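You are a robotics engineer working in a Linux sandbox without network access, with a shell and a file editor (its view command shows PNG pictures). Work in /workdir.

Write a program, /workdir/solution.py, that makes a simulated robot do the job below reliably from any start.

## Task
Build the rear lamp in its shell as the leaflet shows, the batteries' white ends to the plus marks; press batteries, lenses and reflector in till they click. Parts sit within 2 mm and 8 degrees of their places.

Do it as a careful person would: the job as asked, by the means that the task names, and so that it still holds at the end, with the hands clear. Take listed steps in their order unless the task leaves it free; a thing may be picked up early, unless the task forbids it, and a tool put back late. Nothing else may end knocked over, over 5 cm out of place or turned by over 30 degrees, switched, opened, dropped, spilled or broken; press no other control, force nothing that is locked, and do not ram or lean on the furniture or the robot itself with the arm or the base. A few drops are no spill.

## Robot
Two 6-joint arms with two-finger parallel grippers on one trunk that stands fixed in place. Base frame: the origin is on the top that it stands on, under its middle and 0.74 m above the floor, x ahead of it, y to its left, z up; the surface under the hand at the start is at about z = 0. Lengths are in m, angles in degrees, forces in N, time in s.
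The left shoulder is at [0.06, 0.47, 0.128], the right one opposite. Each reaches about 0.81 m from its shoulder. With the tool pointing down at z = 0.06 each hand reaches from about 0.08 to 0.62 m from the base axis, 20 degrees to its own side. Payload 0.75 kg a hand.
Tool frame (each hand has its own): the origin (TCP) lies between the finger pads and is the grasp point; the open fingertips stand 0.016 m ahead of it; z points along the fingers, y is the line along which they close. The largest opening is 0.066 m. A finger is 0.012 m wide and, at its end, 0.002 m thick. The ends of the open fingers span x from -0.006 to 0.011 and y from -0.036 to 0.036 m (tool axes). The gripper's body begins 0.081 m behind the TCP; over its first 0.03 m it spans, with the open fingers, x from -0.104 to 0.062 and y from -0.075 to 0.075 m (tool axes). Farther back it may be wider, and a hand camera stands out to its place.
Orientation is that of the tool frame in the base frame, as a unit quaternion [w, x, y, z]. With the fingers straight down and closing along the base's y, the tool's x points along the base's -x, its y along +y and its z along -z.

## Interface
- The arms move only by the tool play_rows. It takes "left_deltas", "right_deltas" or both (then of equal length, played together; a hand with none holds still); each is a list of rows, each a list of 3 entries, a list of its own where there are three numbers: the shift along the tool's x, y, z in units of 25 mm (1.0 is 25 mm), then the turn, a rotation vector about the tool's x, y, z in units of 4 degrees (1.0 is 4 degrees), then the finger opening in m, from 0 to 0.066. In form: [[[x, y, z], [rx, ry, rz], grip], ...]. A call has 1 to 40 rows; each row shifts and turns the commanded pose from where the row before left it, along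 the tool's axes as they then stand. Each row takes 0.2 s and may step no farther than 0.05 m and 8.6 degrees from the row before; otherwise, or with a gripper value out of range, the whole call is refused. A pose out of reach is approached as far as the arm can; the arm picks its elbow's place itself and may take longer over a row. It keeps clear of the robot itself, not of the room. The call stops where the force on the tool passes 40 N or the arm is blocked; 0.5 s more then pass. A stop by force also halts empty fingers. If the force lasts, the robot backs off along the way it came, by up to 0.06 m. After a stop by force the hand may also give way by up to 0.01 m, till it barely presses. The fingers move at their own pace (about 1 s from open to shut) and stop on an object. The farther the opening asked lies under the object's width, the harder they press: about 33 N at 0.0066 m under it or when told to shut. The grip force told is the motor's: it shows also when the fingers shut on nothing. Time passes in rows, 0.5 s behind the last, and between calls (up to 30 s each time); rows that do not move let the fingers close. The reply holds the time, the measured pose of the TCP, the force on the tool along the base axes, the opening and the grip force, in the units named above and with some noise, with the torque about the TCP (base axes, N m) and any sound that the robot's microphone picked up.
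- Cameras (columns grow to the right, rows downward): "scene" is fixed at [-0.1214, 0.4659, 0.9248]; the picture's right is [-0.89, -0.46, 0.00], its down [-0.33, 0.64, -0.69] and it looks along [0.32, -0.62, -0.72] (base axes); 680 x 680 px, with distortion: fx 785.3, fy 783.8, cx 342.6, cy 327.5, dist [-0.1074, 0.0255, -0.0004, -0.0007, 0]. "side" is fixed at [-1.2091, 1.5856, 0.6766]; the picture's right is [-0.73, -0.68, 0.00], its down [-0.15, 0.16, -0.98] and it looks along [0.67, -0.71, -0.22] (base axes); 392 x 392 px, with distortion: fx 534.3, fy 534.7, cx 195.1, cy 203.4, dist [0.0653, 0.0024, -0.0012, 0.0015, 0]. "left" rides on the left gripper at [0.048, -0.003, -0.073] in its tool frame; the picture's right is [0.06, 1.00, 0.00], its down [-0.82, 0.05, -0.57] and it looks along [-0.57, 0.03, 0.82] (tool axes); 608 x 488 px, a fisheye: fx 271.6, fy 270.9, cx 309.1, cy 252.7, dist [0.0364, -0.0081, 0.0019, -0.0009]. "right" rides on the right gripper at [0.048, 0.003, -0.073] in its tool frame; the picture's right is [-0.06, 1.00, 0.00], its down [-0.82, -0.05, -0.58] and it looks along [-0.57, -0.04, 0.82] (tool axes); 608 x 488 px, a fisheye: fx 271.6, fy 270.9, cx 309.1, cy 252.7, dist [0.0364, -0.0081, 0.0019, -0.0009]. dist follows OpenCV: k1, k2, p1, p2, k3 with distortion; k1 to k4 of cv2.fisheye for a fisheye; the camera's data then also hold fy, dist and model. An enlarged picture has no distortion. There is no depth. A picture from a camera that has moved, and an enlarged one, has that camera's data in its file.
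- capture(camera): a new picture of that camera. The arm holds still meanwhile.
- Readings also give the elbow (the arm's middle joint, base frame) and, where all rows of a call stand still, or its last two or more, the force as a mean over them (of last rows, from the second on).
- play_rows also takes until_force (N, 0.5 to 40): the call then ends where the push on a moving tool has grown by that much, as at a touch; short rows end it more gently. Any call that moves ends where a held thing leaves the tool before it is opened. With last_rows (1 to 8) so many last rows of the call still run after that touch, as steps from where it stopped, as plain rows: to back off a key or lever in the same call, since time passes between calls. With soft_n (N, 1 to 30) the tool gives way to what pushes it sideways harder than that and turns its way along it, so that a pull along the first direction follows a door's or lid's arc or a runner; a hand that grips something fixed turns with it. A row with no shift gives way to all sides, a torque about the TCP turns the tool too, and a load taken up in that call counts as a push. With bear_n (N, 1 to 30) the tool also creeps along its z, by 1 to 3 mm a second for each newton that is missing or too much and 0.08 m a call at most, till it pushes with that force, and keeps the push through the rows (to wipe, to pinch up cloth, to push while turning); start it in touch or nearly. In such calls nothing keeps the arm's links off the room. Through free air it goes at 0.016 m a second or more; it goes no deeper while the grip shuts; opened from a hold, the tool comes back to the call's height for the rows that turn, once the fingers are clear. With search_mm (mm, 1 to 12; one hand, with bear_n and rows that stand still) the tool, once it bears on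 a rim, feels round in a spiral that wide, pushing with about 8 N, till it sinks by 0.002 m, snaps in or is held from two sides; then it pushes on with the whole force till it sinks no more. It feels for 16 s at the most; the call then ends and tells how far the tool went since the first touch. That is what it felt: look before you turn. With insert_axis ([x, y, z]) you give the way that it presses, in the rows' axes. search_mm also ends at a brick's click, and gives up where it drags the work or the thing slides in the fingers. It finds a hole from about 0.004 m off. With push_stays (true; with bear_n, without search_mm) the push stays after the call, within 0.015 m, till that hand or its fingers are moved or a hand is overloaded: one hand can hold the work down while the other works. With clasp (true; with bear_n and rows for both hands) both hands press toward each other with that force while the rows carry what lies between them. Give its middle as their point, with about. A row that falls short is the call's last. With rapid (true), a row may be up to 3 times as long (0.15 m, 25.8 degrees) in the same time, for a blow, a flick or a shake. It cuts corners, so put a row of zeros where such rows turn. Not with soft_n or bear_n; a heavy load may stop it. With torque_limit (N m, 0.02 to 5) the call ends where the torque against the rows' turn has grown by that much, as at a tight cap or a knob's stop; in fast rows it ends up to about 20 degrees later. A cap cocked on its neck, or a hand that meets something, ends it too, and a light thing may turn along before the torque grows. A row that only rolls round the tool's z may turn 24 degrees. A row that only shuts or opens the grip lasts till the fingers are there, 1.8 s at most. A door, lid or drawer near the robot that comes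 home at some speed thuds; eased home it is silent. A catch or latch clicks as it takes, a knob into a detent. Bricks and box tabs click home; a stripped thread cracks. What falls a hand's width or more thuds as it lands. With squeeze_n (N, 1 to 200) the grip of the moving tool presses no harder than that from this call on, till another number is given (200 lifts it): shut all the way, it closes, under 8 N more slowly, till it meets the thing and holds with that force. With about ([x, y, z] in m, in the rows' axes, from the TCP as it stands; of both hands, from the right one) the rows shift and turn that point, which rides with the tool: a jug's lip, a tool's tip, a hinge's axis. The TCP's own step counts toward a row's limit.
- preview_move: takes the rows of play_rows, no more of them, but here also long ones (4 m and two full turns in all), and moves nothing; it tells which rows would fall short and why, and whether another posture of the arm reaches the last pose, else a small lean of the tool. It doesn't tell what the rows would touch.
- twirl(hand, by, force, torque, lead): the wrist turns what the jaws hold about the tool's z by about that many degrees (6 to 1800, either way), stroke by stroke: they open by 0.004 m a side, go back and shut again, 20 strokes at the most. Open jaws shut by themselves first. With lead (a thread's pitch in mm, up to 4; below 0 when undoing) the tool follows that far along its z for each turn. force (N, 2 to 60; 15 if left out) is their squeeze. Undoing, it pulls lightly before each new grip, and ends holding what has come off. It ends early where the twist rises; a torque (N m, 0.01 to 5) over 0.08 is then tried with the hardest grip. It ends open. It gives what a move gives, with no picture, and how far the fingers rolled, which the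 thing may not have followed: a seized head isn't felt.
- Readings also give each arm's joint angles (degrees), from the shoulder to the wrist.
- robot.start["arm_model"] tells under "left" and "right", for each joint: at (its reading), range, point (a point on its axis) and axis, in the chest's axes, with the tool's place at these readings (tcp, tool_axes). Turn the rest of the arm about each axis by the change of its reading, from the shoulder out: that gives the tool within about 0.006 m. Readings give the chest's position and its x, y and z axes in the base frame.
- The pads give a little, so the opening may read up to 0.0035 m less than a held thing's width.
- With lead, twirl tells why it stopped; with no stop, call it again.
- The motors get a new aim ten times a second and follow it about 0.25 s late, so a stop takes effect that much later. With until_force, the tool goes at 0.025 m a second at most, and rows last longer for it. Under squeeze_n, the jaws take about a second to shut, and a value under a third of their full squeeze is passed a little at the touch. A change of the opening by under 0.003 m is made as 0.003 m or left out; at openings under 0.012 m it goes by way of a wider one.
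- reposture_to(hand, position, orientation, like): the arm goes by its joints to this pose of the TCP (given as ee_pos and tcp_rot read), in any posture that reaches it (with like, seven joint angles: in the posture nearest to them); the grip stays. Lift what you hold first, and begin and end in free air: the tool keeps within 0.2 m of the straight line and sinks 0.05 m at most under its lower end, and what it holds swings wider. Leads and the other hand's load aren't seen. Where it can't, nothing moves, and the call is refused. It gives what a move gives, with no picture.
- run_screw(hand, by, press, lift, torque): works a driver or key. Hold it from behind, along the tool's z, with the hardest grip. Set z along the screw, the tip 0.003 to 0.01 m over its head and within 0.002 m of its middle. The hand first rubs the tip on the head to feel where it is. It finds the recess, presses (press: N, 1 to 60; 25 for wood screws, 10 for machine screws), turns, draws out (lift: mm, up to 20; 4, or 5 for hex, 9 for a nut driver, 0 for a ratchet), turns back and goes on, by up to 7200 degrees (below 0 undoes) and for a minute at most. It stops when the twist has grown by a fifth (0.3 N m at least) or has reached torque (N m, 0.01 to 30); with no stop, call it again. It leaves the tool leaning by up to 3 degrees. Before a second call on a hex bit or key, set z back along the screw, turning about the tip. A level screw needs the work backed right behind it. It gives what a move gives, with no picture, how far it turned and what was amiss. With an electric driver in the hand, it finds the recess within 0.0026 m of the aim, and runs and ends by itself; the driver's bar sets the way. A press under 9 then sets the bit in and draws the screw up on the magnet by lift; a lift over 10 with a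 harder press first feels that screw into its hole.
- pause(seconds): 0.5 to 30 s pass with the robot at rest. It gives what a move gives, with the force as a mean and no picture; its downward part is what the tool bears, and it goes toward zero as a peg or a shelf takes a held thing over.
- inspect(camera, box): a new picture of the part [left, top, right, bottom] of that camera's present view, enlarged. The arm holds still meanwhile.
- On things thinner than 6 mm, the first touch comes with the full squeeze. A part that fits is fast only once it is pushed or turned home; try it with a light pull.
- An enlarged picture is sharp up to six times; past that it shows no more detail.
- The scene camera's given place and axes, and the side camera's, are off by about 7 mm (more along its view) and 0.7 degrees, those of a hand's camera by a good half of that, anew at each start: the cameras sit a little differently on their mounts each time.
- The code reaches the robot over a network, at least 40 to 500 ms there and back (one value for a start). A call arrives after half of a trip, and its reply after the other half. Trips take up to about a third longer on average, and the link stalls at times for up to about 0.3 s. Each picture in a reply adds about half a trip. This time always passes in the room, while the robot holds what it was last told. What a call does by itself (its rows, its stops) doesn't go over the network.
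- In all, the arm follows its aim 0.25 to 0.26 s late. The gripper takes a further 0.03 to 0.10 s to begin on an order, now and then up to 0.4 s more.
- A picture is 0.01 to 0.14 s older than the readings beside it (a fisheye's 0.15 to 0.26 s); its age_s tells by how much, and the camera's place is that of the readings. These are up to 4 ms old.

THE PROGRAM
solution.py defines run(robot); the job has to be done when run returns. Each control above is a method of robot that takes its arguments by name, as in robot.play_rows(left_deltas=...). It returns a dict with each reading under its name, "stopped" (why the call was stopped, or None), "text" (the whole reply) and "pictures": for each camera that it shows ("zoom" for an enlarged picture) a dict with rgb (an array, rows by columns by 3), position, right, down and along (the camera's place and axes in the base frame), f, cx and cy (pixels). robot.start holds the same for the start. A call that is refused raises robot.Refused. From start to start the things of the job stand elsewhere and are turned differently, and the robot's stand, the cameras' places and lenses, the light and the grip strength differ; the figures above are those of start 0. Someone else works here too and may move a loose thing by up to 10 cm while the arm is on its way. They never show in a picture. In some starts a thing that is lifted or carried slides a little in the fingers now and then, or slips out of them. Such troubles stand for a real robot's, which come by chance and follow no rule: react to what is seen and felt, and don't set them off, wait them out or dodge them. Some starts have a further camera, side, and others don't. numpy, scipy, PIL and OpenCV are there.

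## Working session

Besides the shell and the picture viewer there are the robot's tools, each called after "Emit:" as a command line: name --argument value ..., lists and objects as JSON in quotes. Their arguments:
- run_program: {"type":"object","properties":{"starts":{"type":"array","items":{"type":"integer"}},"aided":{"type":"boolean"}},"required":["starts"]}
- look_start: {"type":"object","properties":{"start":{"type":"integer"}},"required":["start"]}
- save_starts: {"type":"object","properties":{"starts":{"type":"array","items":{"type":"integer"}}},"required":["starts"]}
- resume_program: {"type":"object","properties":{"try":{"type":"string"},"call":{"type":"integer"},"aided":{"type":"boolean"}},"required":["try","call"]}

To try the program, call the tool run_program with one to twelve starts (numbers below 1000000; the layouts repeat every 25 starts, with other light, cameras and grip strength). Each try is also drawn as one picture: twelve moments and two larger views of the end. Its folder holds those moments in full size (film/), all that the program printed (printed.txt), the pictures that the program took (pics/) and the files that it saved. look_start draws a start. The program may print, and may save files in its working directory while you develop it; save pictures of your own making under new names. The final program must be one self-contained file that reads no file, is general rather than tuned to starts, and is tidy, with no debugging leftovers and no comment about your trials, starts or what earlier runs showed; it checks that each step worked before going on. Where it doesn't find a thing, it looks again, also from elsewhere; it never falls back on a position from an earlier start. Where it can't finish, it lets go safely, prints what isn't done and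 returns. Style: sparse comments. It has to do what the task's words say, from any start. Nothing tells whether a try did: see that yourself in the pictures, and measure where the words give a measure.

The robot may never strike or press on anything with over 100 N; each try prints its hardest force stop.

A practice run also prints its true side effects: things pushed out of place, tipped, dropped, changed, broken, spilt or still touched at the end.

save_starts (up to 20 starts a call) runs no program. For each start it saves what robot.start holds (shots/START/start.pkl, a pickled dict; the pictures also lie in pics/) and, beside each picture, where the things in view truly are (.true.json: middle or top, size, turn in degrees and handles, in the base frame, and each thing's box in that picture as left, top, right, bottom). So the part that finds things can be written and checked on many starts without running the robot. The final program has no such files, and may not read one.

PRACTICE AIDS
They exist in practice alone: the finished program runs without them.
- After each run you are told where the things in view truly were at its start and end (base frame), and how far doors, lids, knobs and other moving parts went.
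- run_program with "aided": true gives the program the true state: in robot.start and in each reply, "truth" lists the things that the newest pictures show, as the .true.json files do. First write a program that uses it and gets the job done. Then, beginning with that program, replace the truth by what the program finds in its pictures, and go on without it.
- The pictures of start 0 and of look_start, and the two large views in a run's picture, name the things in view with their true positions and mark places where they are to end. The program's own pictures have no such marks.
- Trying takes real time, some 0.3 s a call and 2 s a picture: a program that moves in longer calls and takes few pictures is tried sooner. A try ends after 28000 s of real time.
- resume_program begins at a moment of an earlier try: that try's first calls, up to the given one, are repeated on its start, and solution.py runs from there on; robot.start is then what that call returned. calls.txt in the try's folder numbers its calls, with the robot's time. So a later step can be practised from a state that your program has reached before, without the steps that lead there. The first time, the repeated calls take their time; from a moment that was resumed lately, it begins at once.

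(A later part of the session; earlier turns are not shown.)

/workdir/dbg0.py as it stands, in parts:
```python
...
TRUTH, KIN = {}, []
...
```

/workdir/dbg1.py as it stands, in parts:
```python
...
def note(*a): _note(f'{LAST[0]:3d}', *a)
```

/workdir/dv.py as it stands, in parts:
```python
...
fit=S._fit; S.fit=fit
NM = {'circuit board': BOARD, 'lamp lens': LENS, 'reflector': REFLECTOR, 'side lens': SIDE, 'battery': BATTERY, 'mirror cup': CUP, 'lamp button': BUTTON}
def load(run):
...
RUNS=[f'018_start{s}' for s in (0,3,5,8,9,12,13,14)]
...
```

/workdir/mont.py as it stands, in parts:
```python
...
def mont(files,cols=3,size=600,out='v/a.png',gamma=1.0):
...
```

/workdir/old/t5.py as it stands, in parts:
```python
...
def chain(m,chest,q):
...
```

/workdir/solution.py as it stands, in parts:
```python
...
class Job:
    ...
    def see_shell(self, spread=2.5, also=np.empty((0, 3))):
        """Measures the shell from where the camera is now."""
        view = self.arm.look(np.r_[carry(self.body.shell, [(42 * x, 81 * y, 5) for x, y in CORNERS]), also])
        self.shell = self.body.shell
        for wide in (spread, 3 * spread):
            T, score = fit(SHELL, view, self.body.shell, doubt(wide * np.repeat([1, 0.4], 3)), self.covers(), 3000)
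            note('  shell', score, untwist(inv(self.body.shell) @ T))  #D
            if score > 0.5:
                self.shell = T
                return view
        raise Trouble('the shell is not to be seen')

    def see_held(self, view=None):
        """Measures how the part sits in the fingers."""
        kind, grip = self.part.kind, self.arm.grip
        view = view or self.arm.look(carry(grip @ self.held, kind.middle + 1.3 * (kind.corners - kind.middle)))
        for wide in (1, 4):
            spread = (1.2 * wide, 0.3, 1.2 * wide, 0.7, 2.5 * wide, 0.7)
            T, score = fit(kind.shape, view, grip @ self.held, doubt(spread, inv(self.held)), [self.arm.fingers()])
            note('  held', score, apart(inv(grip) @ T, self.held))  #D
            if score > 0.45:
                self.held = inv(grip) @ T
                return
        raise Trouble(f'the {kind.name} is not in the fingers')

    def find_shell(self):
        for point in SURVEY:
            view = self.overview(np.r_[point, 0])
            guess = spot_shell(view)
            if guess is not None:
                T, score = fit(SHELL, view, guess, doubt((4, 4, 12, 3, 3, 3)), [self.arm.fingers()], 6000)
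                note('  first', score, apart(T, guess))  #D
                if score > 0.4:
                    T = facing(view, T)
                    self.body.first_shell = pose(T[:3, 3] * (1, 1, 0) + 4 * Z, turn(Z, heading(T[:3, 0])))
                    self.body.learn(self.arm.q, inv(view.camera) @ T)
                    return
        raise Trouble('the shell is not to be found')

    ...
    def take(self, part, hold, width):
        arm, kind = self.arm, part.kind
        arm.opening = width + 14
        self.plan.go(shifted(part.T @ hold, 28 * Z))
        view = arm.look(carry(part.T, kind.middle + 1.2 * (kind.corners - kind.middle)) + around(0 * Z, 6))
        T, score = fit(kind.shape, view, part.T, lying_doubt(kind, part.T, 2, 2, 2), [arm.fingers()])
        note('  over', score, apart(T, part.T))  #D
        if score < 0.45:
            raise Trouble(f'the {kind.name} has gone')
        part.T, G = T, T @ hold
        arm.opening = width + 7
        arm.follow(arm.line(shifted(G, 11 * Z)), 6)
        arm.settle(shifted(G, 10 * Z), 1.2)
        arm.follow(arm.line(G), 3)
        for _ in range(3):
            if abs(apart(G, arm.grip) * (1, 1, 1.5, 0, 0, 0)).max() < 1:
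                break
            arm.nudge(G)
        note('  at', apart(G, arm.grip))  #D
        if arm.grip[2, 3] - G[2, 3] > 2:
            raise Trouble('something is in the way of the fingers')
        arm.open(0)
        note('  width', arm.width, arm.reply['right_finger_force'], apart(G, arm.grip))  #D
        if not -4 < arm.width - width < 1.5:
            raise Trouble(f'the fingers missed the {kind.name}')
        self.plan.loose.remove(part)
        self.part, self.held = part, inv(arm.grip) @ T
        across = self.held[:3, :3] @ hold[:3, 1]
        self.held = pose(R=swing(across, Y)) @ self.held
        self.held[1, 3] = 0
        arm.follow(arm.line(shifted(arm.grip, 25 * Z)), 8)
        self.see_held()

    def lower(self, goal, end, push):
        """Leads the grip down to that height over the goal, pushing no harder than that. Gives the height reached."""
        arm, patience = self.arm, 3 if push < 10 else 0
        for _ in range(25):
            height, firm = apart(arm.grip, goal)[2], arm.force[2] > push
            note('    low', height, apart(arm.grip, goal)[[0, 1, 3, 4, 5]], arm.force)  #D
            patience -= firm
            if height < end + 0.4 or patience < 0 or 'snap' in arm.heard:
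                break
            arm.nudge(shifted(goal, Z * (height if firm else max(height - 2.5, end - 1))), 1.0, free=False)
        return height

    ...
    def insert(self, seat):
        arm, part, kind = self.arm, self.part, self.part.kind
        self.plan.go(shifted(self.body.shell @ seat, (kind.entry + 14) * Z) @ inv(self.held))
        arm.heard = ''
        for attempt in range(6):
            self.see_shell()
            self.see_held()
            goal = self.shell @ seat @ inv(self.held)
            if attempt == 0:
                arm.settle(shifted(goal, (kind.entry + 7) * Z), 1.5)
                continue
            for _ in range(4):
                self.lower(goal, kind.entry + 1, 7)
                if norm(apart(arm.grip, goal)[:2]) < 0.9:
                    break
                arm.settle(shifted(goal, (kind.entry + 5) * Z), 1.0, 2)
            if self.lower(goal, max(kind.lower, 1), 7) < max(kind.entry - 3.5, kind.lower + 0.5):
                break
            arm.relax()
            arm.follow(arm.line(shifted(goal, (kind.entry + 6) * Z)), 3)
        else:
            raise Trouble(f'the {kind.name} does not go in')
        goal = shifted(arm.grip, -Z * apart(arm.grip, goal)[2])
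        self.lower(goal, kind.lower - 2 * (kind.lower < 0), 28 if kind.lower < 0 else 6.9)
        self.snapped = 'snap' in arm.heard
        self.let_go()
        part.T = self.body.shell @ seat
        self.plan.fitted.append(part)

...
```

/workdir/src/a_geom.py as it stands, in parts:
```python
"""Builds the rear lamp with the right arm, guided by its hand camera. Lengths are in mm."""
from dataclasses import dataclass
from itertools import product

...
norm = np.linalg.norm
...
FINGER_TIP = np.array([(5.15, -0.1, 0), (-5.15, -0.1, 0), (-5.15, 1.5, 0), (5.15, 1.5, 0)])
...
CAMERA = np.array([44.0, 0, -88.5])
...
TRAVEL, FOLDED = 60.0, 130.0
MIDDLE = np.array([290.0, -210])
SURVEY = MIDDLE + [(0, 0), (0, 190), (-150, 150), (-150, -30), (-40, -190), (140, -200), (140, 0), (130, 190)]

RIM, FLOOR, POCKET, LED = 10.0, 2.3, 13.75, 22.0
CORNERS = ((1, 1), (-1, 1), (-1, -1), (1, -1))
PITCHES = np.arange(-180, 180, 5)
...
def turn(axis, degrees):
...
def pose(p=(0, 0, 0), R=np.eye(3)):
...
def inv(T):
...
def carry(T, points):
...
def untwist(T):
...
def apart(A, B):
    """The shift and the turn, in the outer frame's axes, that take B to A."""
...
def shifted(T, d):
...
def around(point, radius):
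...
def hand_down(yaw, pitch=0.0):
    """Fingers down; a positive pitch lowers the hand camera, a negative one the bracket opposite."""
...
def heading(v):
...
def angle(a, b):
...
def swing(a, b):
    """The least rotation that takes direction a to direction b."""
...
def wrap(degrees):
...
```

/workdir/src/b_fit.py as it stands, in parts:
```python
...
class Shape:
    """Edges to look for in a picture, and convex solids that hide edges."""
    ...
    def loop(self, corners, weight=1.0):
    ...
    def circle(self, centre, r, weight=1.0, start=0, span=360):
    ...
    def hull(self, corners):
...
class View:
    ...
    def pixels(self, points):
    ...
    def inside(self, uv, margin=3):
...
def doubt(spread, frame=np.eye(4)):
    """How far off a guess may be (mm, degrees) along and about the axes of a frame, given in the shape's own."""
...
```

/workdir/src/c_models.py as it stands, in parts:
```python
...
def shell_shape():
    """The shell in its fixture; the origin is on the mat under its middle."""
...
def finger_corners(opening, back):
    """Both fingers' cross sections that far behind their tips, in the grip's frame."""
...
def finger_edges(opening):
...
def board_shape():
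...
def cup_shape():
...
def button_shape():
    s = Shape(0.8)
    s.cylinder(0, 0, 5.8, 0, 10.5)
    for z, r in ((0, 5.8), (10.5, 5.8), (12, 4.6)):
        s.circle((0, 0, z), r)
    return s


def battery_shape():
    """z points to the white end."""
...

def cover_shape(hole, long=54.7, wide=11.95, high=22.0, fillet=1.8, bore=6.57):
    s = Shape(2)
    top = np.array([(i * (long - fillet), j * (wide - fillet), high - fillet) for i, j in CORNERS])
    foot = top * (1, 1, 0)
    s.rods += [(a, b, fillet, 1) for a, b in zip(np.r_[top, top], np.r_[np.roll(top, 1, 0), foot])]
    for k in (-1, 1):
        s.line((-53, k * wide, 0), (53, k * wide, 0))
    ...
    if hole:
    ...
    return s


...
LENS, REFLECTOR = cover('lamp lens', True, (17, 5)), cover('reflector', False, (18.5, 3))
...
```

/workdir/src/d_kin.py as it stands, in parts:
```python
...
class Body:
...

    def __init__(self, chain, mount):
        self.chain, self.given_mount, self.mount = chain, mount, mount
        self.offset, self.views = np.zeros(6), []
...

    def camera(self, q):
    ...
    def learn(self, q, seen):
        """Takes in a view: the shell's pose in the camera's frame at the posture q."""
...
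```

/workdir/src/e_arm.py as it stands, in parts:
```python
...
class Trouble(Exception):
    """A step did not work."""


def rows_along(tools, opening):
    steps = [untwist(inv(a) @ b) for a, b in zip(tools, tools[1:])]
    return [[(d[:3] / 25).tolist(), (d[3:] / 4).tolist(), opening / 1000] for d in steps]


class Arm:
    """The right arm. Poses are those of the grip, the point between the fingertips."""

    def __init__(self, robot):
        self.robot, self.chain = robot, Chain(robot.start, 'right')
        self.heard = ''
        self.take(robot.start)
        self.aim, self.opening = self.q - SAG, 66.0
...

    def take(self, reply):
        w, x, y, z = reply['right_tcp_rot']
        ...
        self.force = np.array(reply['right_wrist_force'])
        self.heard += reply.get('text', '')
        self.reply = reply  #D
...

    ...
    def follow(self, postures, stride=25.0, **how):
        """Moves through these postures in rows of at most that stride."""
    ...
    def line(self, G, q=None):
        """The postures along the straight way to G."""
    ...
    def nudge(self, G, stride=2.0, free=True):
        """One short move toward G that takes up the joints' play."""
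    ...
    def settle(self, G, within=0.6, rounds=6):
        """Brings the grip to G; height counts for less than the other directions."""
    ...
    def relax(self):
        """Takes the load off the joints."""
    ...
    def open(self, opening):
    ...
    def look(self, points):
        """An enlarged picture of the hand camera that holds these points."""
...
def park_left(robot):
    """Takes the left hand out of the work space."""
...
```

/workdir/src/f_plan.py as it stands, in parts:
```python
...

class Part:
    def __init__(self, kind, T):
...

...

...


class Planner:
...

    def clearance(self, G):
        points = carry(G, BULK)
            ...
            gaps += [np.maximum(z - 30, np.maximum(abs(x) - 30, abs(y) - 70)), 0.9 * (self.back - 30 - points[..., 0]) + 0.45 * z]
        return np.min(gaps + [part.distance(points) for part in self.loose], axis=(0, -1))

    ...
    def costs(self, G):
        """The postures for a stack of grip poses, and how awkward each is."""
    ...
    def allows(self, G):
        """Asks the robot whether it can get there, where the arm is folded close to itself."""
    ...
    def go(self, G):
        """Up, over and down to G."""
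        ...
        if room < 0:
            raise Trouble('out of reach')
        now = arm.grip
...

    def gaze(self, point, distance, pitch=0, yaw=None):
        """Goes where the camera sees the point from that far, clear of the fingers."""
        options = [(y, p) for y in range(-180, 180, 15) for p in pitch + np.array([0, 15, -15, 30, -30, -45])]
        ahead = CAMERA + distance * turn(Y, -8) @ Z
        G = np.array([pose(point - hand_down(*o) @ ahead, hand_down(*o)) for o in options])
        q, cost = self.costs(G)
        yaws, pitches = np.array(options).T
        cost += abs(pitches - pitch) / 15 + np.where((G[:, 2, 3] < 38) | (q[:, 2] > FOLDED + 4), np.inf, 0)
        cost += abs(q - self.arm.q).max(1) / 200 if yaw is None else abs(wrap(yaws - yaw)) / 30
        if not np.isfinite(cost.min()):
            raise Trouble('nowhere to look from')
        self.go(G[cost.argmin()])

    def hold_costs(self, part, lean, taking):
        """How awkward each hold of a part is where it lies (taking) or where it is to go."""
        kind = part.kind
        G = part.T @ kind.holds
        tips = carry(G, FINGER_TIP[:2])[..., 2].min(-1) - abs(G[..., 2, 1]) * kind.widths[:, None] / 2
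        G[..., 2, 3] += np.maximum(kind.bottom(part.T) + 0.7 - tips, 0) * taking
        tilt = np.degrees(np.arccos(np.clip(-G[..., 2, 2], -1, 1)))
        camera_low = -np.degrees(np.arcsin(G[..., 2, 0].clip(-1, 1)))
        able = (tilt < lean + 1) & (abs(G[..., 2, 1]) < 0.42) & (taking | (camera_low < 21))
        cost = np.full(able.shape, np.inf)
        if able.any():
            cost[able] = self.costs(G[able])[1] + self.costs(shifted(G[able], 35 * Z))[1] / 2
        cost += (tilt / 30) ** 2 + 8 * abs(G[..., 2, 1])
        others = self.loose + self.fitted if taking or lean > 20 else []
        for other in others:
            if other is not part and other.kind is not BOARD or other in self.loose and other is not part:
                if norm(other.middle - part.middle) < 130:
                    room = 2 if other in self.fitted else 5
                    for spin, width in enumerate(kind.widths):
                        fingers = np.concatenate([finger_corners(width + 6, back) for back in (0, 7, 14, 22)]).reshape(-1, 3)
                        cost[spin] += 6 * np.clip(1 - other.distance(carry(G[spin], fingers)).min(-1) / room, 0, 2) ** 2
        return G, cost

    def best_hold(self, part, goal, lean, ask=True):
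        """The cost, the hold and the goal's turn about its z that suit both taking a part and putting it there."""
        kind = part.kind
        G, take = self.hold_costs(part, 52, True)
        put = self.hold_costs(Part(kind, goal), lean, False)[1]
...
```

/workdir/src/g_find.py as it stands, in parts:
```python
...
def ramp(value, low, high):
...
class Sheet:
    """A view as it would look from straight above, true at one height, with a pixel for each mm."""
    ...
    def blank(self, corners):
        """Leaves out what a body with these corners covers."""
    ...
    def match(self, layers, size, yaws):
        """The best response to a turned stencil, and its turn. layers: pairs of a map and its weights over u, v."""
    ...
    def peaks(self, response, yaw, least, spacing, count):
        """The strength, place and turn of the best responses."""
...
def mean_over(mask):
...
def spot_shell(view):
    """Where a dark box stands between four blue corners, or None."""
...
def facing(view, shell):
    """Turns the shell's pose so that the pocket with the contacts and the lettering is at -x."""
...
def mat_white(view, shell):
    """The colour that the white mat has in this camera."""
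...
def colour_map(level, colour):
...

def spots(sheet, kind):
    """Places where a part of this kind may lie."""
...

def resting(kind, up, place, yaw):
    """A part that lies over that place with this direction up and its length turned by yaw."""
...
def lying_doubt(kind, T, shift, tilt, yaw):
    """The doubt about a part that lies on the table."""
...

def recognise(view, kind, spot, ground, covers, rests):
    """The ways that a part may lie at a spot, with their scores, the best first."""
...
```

View /workdir/v/a.png

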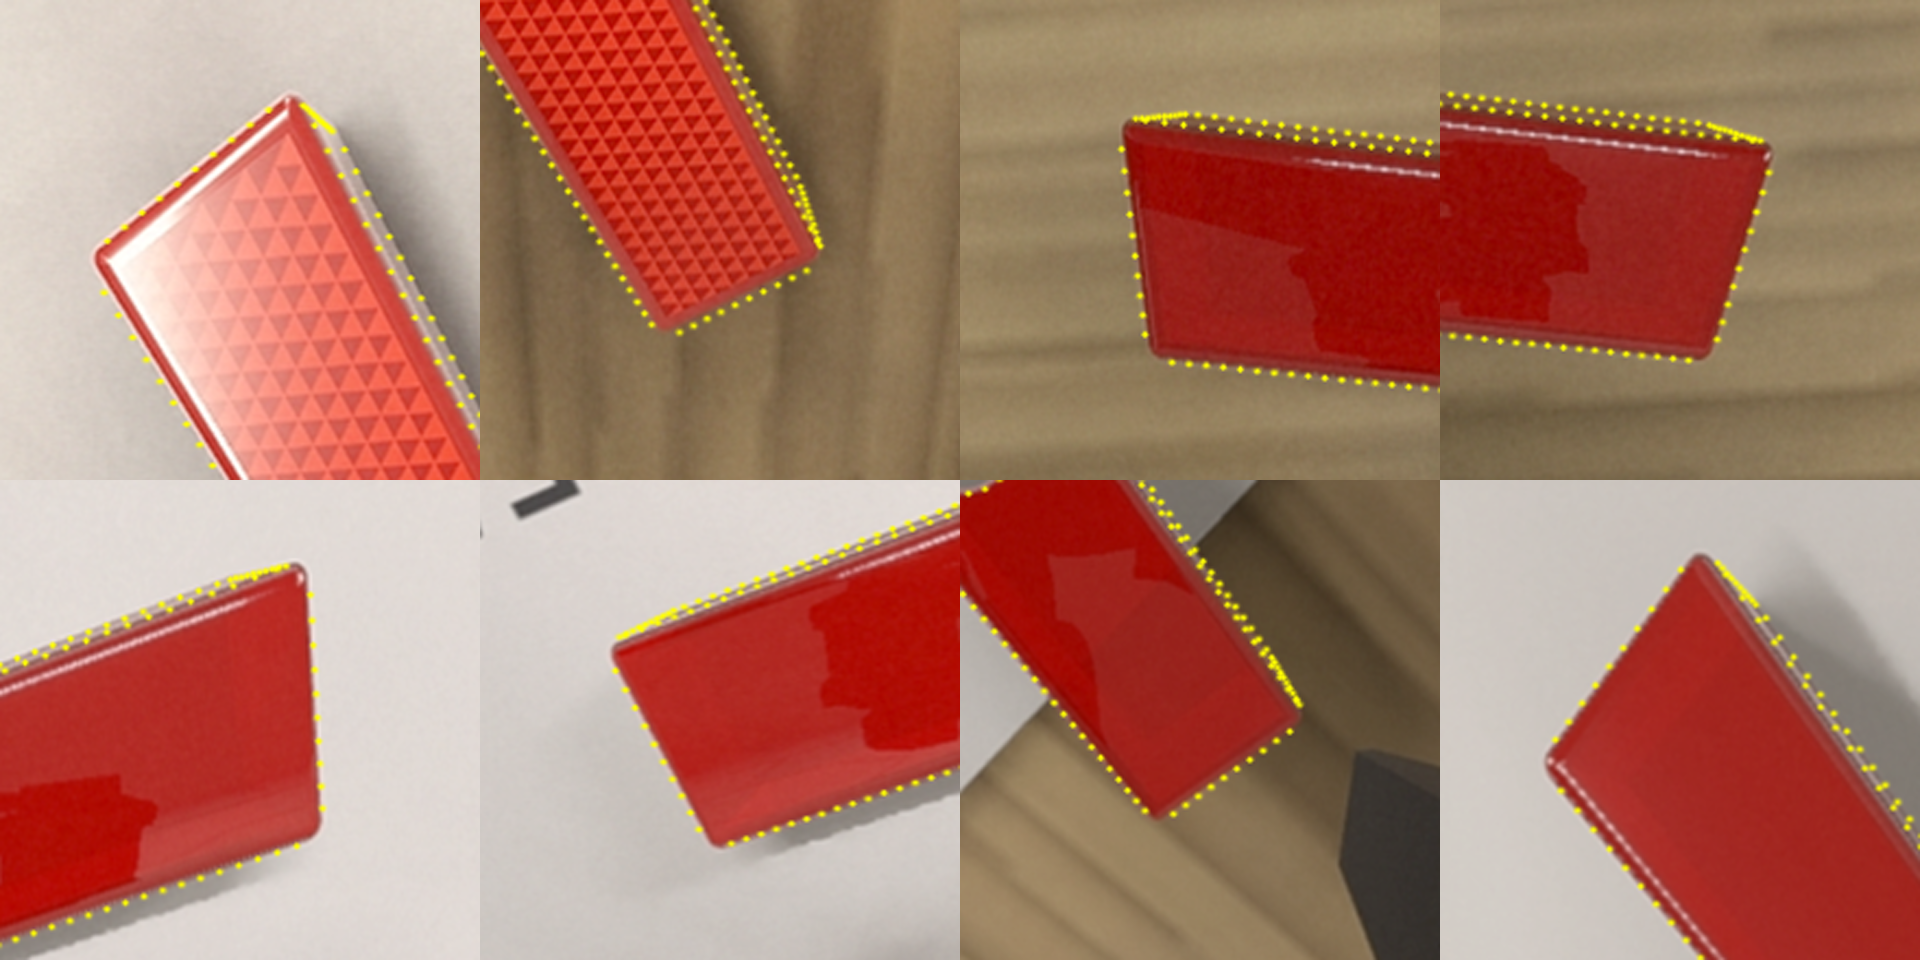

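```bash
cd /workdir; cat > u19.py <<'EOF'
from u18 import *
from multiprocessing import Pool
def chamfered(hole,L,W,c,FL,FW,bore,inner=0.5,h=22):
    s=Shape(2)
    levels=((FL,FW,0),(L,W,h-c),(L-c,W-c,h))
    rings=np.array([[(i*x,j*y,z) for i,j in CORNERS] for x,y,z in levels])
    for ring,w in zip(rings,(0.5,1,inner)): s.loop(ring,w)
    s.hull(rings.reshape(-1,3))
    if hole: s.circle((0,0,h),bore,2)
    return s
def tune(kind):
    its=[(k,v,fit(cover_shape(k is LENS,54.4,11.6,22,2.2,6.43),v['view'],T,doubt((2,2,0.05,0.3,0.3,1)),[v['fingers']],3000)[0]) for k,v,T,e in items if norm(e)<220 and k.name==kind]
    def ev(p): return np.mean([fit(chamfered(k is LENS,*p),v['view'],T,doubt((.3,.3,0.2,0.3,0.2,.2)),[v['fingers']],120)[1] for k,v,T in its])
    p=np.array([54.3,11.6,1.5,54.5,11.9,6.43]); best=ev(p)
    for step in (0.4,0.2,0.1):
        for rep in range(2):
            for j in range(6 if kind=='lamp lens' else 5):
                for sg in (1,-1):
                    while True:
                        q=p.copy(); q[j]+=sg*step*(0.5 if j==5 else 1); s=ev(q)
                        if s>best+1e-4: p,best=q,s
                        else: break
    return kind,p,best
if __name__=='__main__':
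    for r in Pool(2).map(tune,['lamp lens','reflector']): print(r)
EOF
time python3 u19.py
```

```text
('lamp lens', array([54.3 , 11.6 ,  1.3 , 55.  , 11.7 ,  6.58]), np.float64(0.6801835701136412))
('reflector', array([54.4 , 11.4 ,  1.8 , 55.2 , 11.9 ,  6.43]), np.float64(0.7197910369758692))
real	0m6.583s
user	0m9.408s
sys	0m0.453s
```

```bash
cd /workdir; cat > u20.py <<'EOF'
from u19 import *
models={'old':lambda h:cover_shape(h),'fil':lambda h:cover_shape(h,54.4,11.6,22,2.2,6.5),'ch':lambda h:chamfered(h,54.3,11.55,1.5,54.6,11.8,6.5),'ch0':lambda h:chamfered(h,54.3,11.55,1.5,54.6,11.8,6.5,0),'ch2':lambda h:chamfered(h,54.2,11.5,1.5,54.4,11.7,6.45,0.3),'ch3':lambda h:chamfered(h,54.0,11.45,1.8,54.4,11.7,6.45,0.3)}
def ev(n):
    out=[]
    for k,v,T,e in items:
        if norm(e)>220: continue
        F,s=fit(models[n](k is LENS),v['view'],T,lying_doubt(k,T,3,3,2),[v['fingers']],5000)
        out.append(np.r_[k is LENS,s,untwist(inv(T)@F@pose(11*Z))-11*np.eye(6)[2]])
    out=np.array(out); L=out[:,0]>0
    return n,np.median(out[L,1:],0),out[L,1:].std(0),np.median(out[~L,1:],0),out[~L,1:].std(0)
for r in Pool(2).map(ev,models): print(*r)
EOF
time python3 u20.py
```

```text
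old [ 0.7   0.6  -0.33 -2.34 -0.39  0.07  0.04] [0.06 0.87 0.63 0.83 0.86 0.89 0.5 ] [ 0.82  0.36 -0.05 -4.56 -0.05  0.28 -0.  ] [0.03 1.37 0.9  2.23 1.11 0.89 0.41]
fil [ 0.81  0.1  -0.23  0.3  -0.01 -0.2  -0.03] [0.05 0.68 0.74 0.35 1.89 0.32 0.45] [ 0.83  0.17 -0.34 -1.09  0.42  0.37 -0.13] [0.03 0.78 0.79 0.83 0.89 0.84 0.43]
ch [ 0.68  0.11 -0.22  0.39 -0.11 -0.03 -0.06] [0.05 0.7  0.54 0.3  0.86 0.29 0.48] [ 0.71 -0.2  -0.04 -0.85  1.29 -0.46 -0.09] [0.08 0.78 0.77 0.38 0.58 0.8  0.38]
ch0 [ 0.8   0.11 -0.3   0.15  0.34 -0.14 -0.04] [0.05 0.67 0.69 0.3  1.98 0.34 0.46] [ 0.83 -0.23 -0.42 -0.86  0.66  0.24 -0.14] [0.04 0.8  0.72 0.82 1.06 0.81 0.42]
ch2 [ 0.73  0.08 -0.2   0.61  0.31 -0.06 -0.06] [0.05 0.67 0.62 0.32 1.96 0.33 0.47] [ 0.76 -0.05 -0.42 -0.47  0.98 -0.03 -0.16] [0.06 0.67 0.69 0.49 1.03 0.85 0.4 ]
ch3 [ 0.71  0.15 -0.16  1.43  0.42 -0.08 -0.02] [0.04 0.66 0.69 0.32 2.38 0.28 0.45] [ 0.78 -0.29 -0.45  0.47  0.82  0.07 -0.13] [0.04 0.76 0.65 0.86 0.92 0.72 0.4 ]
real	0m4.767s
user	0m7.289s
sys	0m0.694s
```

```bash
cd /workdir; cat > u21.py <<'EOF'
from dv import *
c=[]
for run in RUNS:
    d=load(run)
    for i,v in enumerate(d['views']):
        V=v['view']
        for g,P in enumerate([(-22,150,0),(-108,128,0),(-70,-145,0),(-112,-145,0)]):
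            W=carry(d['shell'],P); uv=V.pixels(carry(inv(V.camera),W+[(x*15,y*25,0) for x,y in CORNERS]))
            if V.inside(uv).all() and all(norm((p-W)[:2])>30+k.high.max()*0.6 for k,p,t in v['things']):
                e=V.camera[:3,3]-W; c.append((g,norm(e),angle(e,Z),run,i,V,d['shell'],np.array(P)))
ims=[]
for g in range(4):
    L=[x for x in c if x[0]==g]
    for x in (min(L,key=lambda x:x[1]),max(L,key=lambda x:x[2]-x[1]/30)):
        _,dist,a,run,i,V,S_,P=x
        gx,gy=np.mgrid[45:-45:480j,45:-45:480j]; pts=np.dstack([gx,gy,0*gx])+P
        im=cv2.remap(V.rgb,V.pixels(carry(inv(V.camera)@S_,pts)).astype(np.float32),None,cv2.INTER_CUBIC)[...,::-1].copy()
        cv2.putText(im,f'{run[4:]} {P[:2]} eye{carry(inv(S_),V.camera[:3,3]).round()}',(5,20),0,0.5,(255,0,255),1)
        for t in range(-40,41,10):
            u=int((45-t)/90*479); cv2.line(im,(u,470),(u,479),(0,0,255),1+(t==0)); cv2.line(im,(0,u),(9,u),(0,0,255),1+(t==0))
        ims.append(im)
mont(ims,4,480)
EOF
python3 u21.py
```

```text
(no output)
```

View /workdir/v/a.png

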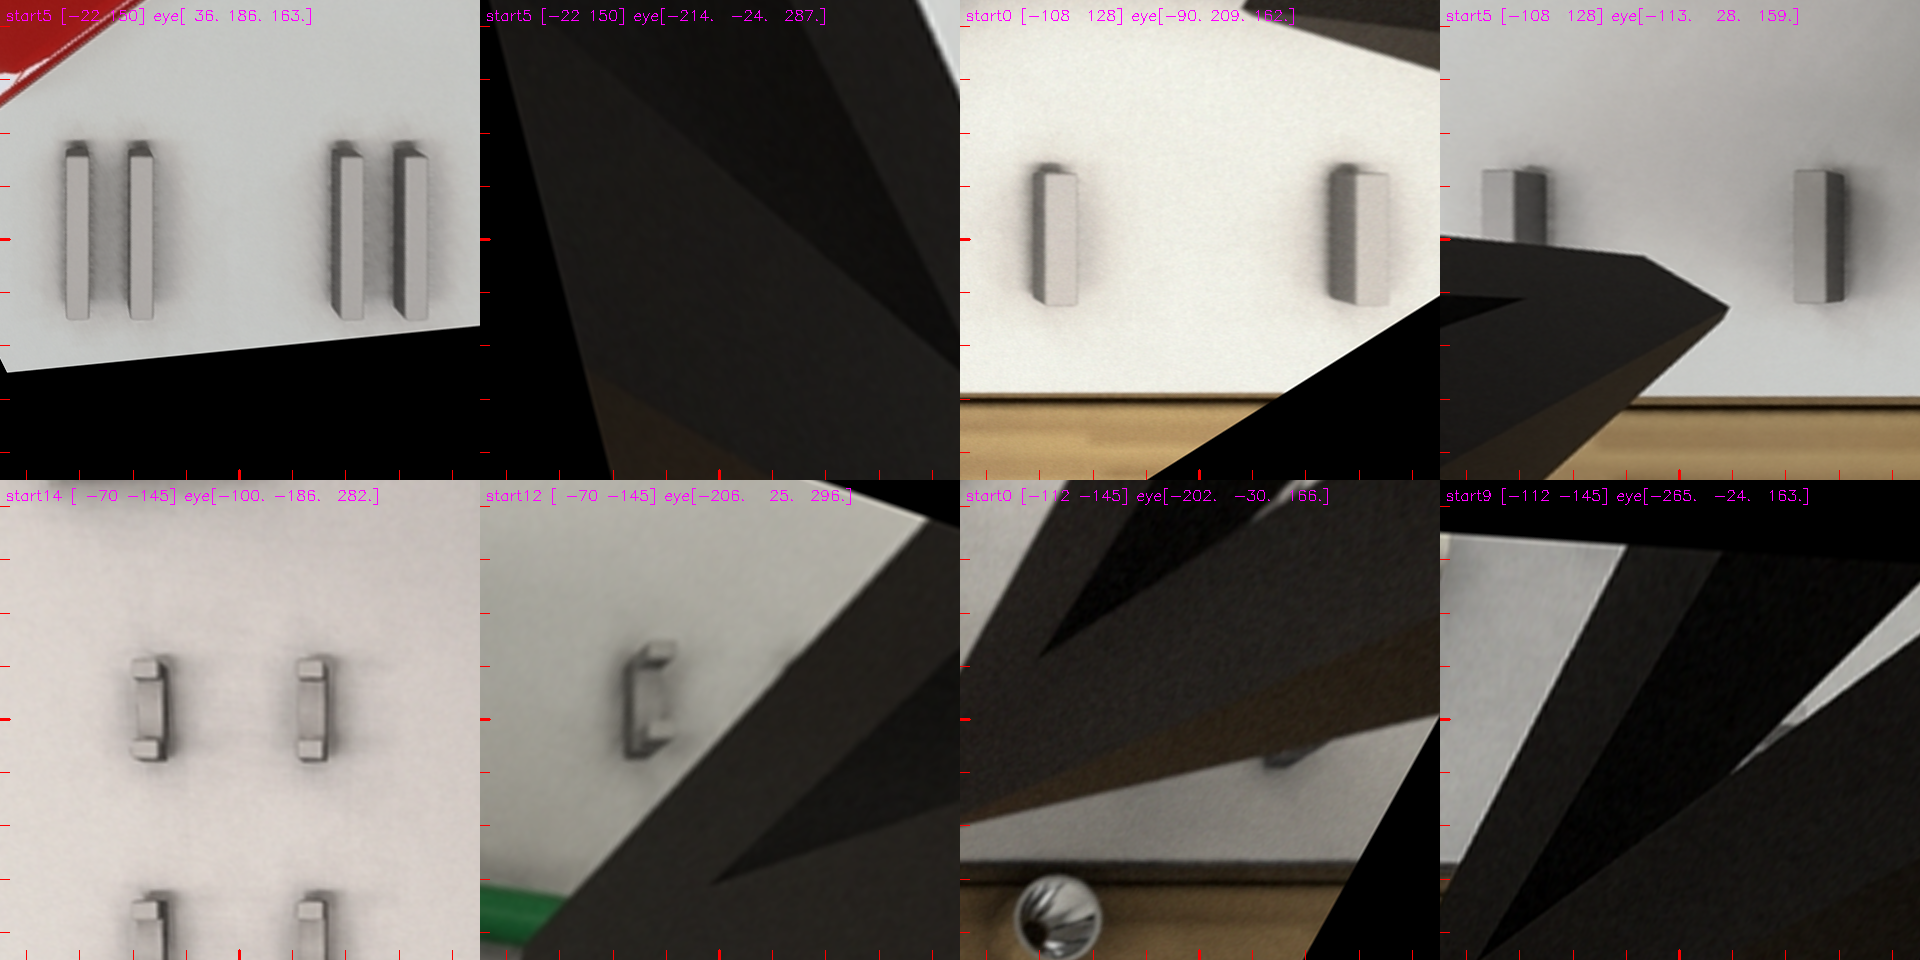

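```bash
cd /workdir; cp -r src old/src_c3; python3 - <<'EOF'
s=open('src/c_models.py').read()
a=s.index('def cover_shape'); 
s=s[:a]+'''def prism(step, levels):
    """A chamfered box; each level gives half its length and width, its height and its weight."""
    s = Shape(step)
    rings = np.array([[(i * x, j * y, z) for i, j in CORNERS] for x, y, z, _ in levels])
    for ring, level in zip(rings, levels):
        s.loop(ring, level[3])
    s.hull(rings.reshape(-1, 3))
    return s, rings


def lens_shape():
    s, _ = prism(2, ((54.6, 11.8, 0, 0.5), (54.3, 11.57, 20.6, 1), (52.9, 10.15, 22, 0.3)))
    s.circle((0, 0, 22), 6.5, 2)
    return s


def reflector_shape():
    return prism(2, ((54.5, 11.75, 0, 0.5), (54.15, 11.45, 20.4, 1), (52.5, 9.85, 22, 0.4)))[0]


def side_lens_shape():
    """The narrower chamfer is the lead-in at the foot."""
    s, rings = prism(1.2, ((18.73, 2.27, -11, 1), (19.65, 3.2, -9.8, 1), (19.65, 3.2, 9.53, 1), (18.45, 1.98, 11, 1)))
    for a, b in zip(rings[:-1].reshape(-1, 3), rings[1:].reshape(-1, 3)):
        s.line(a, b)
    return s


@dataclass(eq=False)
class Kind:
    """A kind of part: its looks, how it lies, how it is held and how it goes in."""
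    name: str
    shape: Shape
    size: tuple           # half its length and width, its lowest and highest z
    colour: str           # None for a mirror
    patch: tuple          # half sizes of its coloured patch from above
    fold: int             # the turn about z after which it is the same
    rests: tuple          # directions that may point up as it lies, the usual one first
    width: float          # between the fingers
    spins: range          # turns of the hand about z that can take it
    hold: tuple           # the height on z that the fingers aim at, and how far their tips go past it
    lean: float           # how far the hand may lean when it puts the part in
    entry: float          # how far above its seat it begins to engage
    release: float = 0    # how far above its seat it is let go; below zero the fingers push it home
    press: tuple = None   # for a part that clicks: finger opening and turn to press on its top
    gap: float = 4.5      # how far the fingers can open in the shell
    slides: tuple = (0,)  # other places along z to take it

    def __post_init__(self):
        x, y, low, high = self.size
        self.low, self.high = np.array([-x, -y, low]), np.array([x, y, high])
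        self.middle, self.round, self.long = (self.low + self.high) / 2, self.fold < 90, x > 40
        self.corners = np.array(list(product(*zip(self.low, self.high))))
        self.level = 0.8 * np.ptp(self.corners @ self.rests[0])
        self.spins = np.array(self.spins)
        self.holds = np.array([[pose((self.hold[0] + slide) * Z, hand_down(spin, pitch)) @ pose(self.hold[1] * Z)
                                for slide in self.slides for pitch in PITCHES] for spin in self.spins])
        self.off_centre = np.repeat(np.abs(self.slides), len(PITCHES))

    def bottom(self, T):
        if self.round:
            return carry(T, [self.low[2] * Z, self.high[2] * Z])[:, 2].min() - self.high[0] * norm(T[:2, 2])
        return carry(T, self.corners)[:, 2].min()


ANY = range(0, 360, 15)
BOARD = Kind('circuit board', board_shape(), (49, 8.5, 0, 9), 'green', (49, 8), 360, (Z,), 11.8, (0, 90, 180, 270), (6, 2), 20, 7)
CUP = Kind('mirror cup', cup_shape(), (7.8, 7.8, 0, 10), None, (7, 7), 15, (Z, X, -Z), 15.6, ANY, (6, 3), 50, 7.5)
BUTTON = Kind('button', button_shape(), (5.8, 5.8, 0, 12), 'yellow', (5, 5), 15, (Z, X, -Z), 11.6, ANY, (7.5, 3), 50, 4.5)
BATTERY = Kind('battery', battery_shape(), (5.2, 5.2, -22, 22), 'green', (16, 5), 15, (X,), 10.3, ANY, (0, 2.5), 20, 8,
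               release=-2, press=(16, 0), slides=(0, -8, 8))
LENS = Kind('lamp lens', lens_shape(), (54.5, 11.8, 0, 22), 'red', (54, 12), 180, (Z,), 23.6, (0, 180), (17, 5), 20, 8,
            release=-2, press=(50, 0))
REFLECTOR = Kind('reflector', reflector_shape(), (54.5, 11.8, 0, 22), 'red', (54, 12), 180, (Z,), 23.6, (0, 180), (18.5, 3), 20, 8,
                 release=3, press=(50, 0), gap=2.4)
SIDE = Kind('side lens', side_lens_shape(), (19.6, 3.2, -11, 11), 'orange', (19, 11), 180, (Y, Z, -Z), 39.3, (90, 270), (4.3, 2.5), 50, 8.5,
            release=1.5, press=(14, 90))
KINDS = LENS, REFLECTOR, BOARD, SIDE, BATTERY, BUTTON, CUP
SHELL = shell_shape()
STANDS = ([(-19.5, y, 15, 2, 6) for y in (119, 131, 169, 181)] + [(-107.5, y, 12, 3, 8) for y in (101, 156.3)]
          + [(x, y, 10, 2.5, 8) for x in (-68, -112) for y in (-129.5, -159.5)])
'''
s=s.replace("""    for z, r in ((0, 5.8), (10.5, 5.8), (12, 4.6)):""","""    for z, r in ((0, 2.4), (0, 5.8), (10.5, 5.8), (12, 4.6)):""")
open('src/c_models.py','w').write(s)

s=open('src/f_plan.py').read()
a=s.index('class Part:'); b=s.index('    def clearance')
s=s[:a]+'''class Box:
    """Something in the way, which the fingers keep room from."""

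    def __init__(self, T, low, high, room):
        self.T, self.low, self.high, self.room = T, np.array(low), np.array(high), room

    @property
    def middle(self):
        return carry(self.T, (self.low + self.high) / 2)

    def distance(self, points):
        out = abs(carry(inv(self.T), points) - (self.low + self.high) / 2) - (self.high - self.low) / 2
        return norm(np.maximum(out, 0), axis=-1) + np.minimum(out.max(-1), 0)


class Part(Box):
    """A part, or what may be one: merit tells how well the pictures bear it out."""

    def __init__(self, kind, T, merit=1.0, room=5):
        super().__init__(T, kind.low, kind.high, room)
        self.kind, self.merit = kind, merit


class Planner:
    """Keeps the hand clear of the table, the parts, the robot's own posts and the leaflets behind the mat."""

    def __init__(self, arm):
        self.arm, self.body = arm, arm.body
        self.fixed, self.loose, self.fitted = [], [], []

    @property
    def likely(self):
        return [part for part in self.loose if part.merit > 0.3]

'''+s[b:]
s=s.replace("for part in self.loose], axis=(0, -1))","for part in self.likely], axis=(0, -1))")
a=s.index('    def gaze')
s=s[:a]+'''    def gaze(self, point, distance, pitch=0, yaw=None):
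        """Goes where the camera sees the point from about that far, clear of the fingers."""
        options = np.array(list(product(range(-180, 180, 15), pitch + np.array([0, 15, -15, 30, -30, -45]), (1, 1.25, 1.6))))
        G = np.array([pose(point, hand_down(y, p)) @ pose(-CAMERA - far * distance * turn(Y, -8) @ Z) for y, p, far in options])
        q, cost = self.costs(G)
        yaws, pitches, far = options.T
        cost += abs(pitches - pitch) / 15 + 10 * (far - 1) + np.where((G[:, 2, 3] < 38) | (q[:, 2] > FOLDED + 4), np.inf, 0)
        cost += abs(q - self.arm.q).max(1) / 200 if yaw is None else abs(wrap(yaws - yaw)) / 30
        if not np.isfinite(cost.min()):
            raise Trouble('nowhere to look from')
        self.go(G[cost.argmin()])

    def hold_costs(self, part, lean, taking):
        """The holds of a part where it lies (taking) or where it is to go, and how awkward each is."""
        kind = part.kind
        G = part.T @ kind.holds
        tips = carry(G, FINGER_TIP[:2])[..., 2].min(-1) - abs(G[..., 2, 1]) * kind.width / 2
        G[..., 2, 3] += np.maximum(kind.bottom(part.T) + 0.7 - tips, 0) * taking
        tilt = np.degrees(np.arccos(np.clip(-G[..., 2, 2], -1, 1)))
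        camera_low = -np.degrees(np.arcsin(G[..., 2, 0].clip(-1, 1)))
        able = (tilt < lean + 1) & (abs(G[..., 2, 1]) < 0.42) & (taking | (camera_low < 21))
        cost = np.where(able, (tilt / 30) ** 2 + 8 * abs(G[..., 2, 1]) + kind.off_centre / 6, np.inf)
        if able.any():
            cost[able] += self.costs(G[able])[1] + self.costs(shifted(G[able], 35 * Z))[1] / 2
        if able.any() and (taking or lean > 20):
            cost[able] += self.crowding(part, G[able])
        return G, cost

    def crowding(self, part, G):
        """How much the things around a part are in the fingers' way."""
        corners = np.concatenate([finger_corners(part.kind.width + gap, back) for gap, back in ((1, 0), (6, 0), (6, 7), (6, 14), (6, 22))])
        fingers = carry(G, np.r_[corners, (corners + np.roll(corners, 1, 1)) / 2].reshape(-1, 3))
        others = self.fixed + self.likely + [p for p in self.fitted if p.kind is not BOARD]
        return sum(6 * np.clip(1 - other.distance(fingers).min(-1) / other.room, 0, 2) ** 2
                   for other in others if other is not part and other.distance(part.middle) < 55)

    def best_hold(self, part, goal, lean, ask=True):
        """The cost, the hold and the goal's turn about its z that suit both taking a part and putting it there."""
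        kind = part.kind
        G, take = self.hold_costs(part, 52, True)
        put = self.hold_costs(Part(kind, goal), lean, False)[1]
        turns = kind.spins[None] - kind.spins[:, None]
        cost = np.where((turns % kind.fold == 0)[..., None], take[:, None] + put[None], np.inf)
        if kind is BOARD:
            cost[1::2] += 0.5
        for _ in range(40):
            a, b, k = np.unravel_index(cost.argmin(), cost.shape)
            if not ask or np.isinf(cost.min()) or self.allows(G[a, k]):
                return cost.min(), inv(part.T) @ G[a, k], pose(R=turn(Z, turns[a, b]))
            cost[a, :, k] = np.inf
        return np.inf, None, None

    def best_stage(self, part, goal, spots):
        """Where and how to lay a part down so that it can be taken for its goal: both costs, the hold and the pose."""
        kind, stages, best = part.kind, [], (np.inf, np.inf, None, None)
        for spot, up in product(spots, kind.rests[:2 if kind.round else 1]):
            for yaw in range(0, 360, 360 if kind.round and up[2] else 20):
                T = resting(kind, up, spot, yaw)
                stages.append((self.best_hold(Part(kind, T), goal, kind.lean, False)[0], T))
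        for after, T in sorted(stages, key=lambda stage: stage[0]):
            if after >= best[0] + best[1]:
                break
            before, hold, spin = self.best_hold(part, T, 50, False)
            if before + after < best[0] + best[1]:
                best = before, after, T
        if np.isinf(best[0]):
            return best
        before, hold, spin = self.best_hold(part, best[2], 50)
        return before, best[1], hold, best[2] @ spin if hold is not None else None
'''
open('src/f_plan.py','w').write(s)

s=open('src/g_find.py').read()
a=s.index('def spots'); b=s.index('def resting')
s=s[:a]+'''def slopes(sheet):
    """Edge strength from 0 to 1, with twice the edge's direction as its phase."""
    gx, gy = (cv2.Sobel(sheet.level.mean(2), cv2.CV_32F, *d, scale=1 / 8) for d in ((1, 0), (0, 1)))
    return (gy + 1j * gx) ** 2 / (gx ** 2 + gy ** 2 + 0.03 ** 2)


def rings(sheet):
    """How much each point looks like the middle of a cup's rim or of the lens's hole."""
    def ring(u, v):
        return mean_over(abs(np.hypot(u, v) - 7.4) < 1.5) * np.exp(2j * np.arctan2(v, u))

    slope = slopes(sheet)
    return sheet.match([(slope.real, lambda u, v: ring(u, v).real), (slope.imag, lambda u, v: ring(u, v).imag)], 10, [0])[0]


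def patch_stencil(long, wide):
    def stencil(u, v):
        out = np.maximum(abs(u) - long, abs(v) - wide)
        return mean_over(out < 0) - mean_over((out > 3) & (out < 8))
    return stencil


def spots(sheet, kind, thorough):
    """The strength, place and turn of what may be a part of this kind."""
    long, wide = kind.patch
    if kind.colour:
        response, yaw = sheet.match([(colour_map(sheet.level, kind.colour), patch_stencil(long, wide))], long + 9,
                                    range(0, 180, 6 if long > wide else 180))
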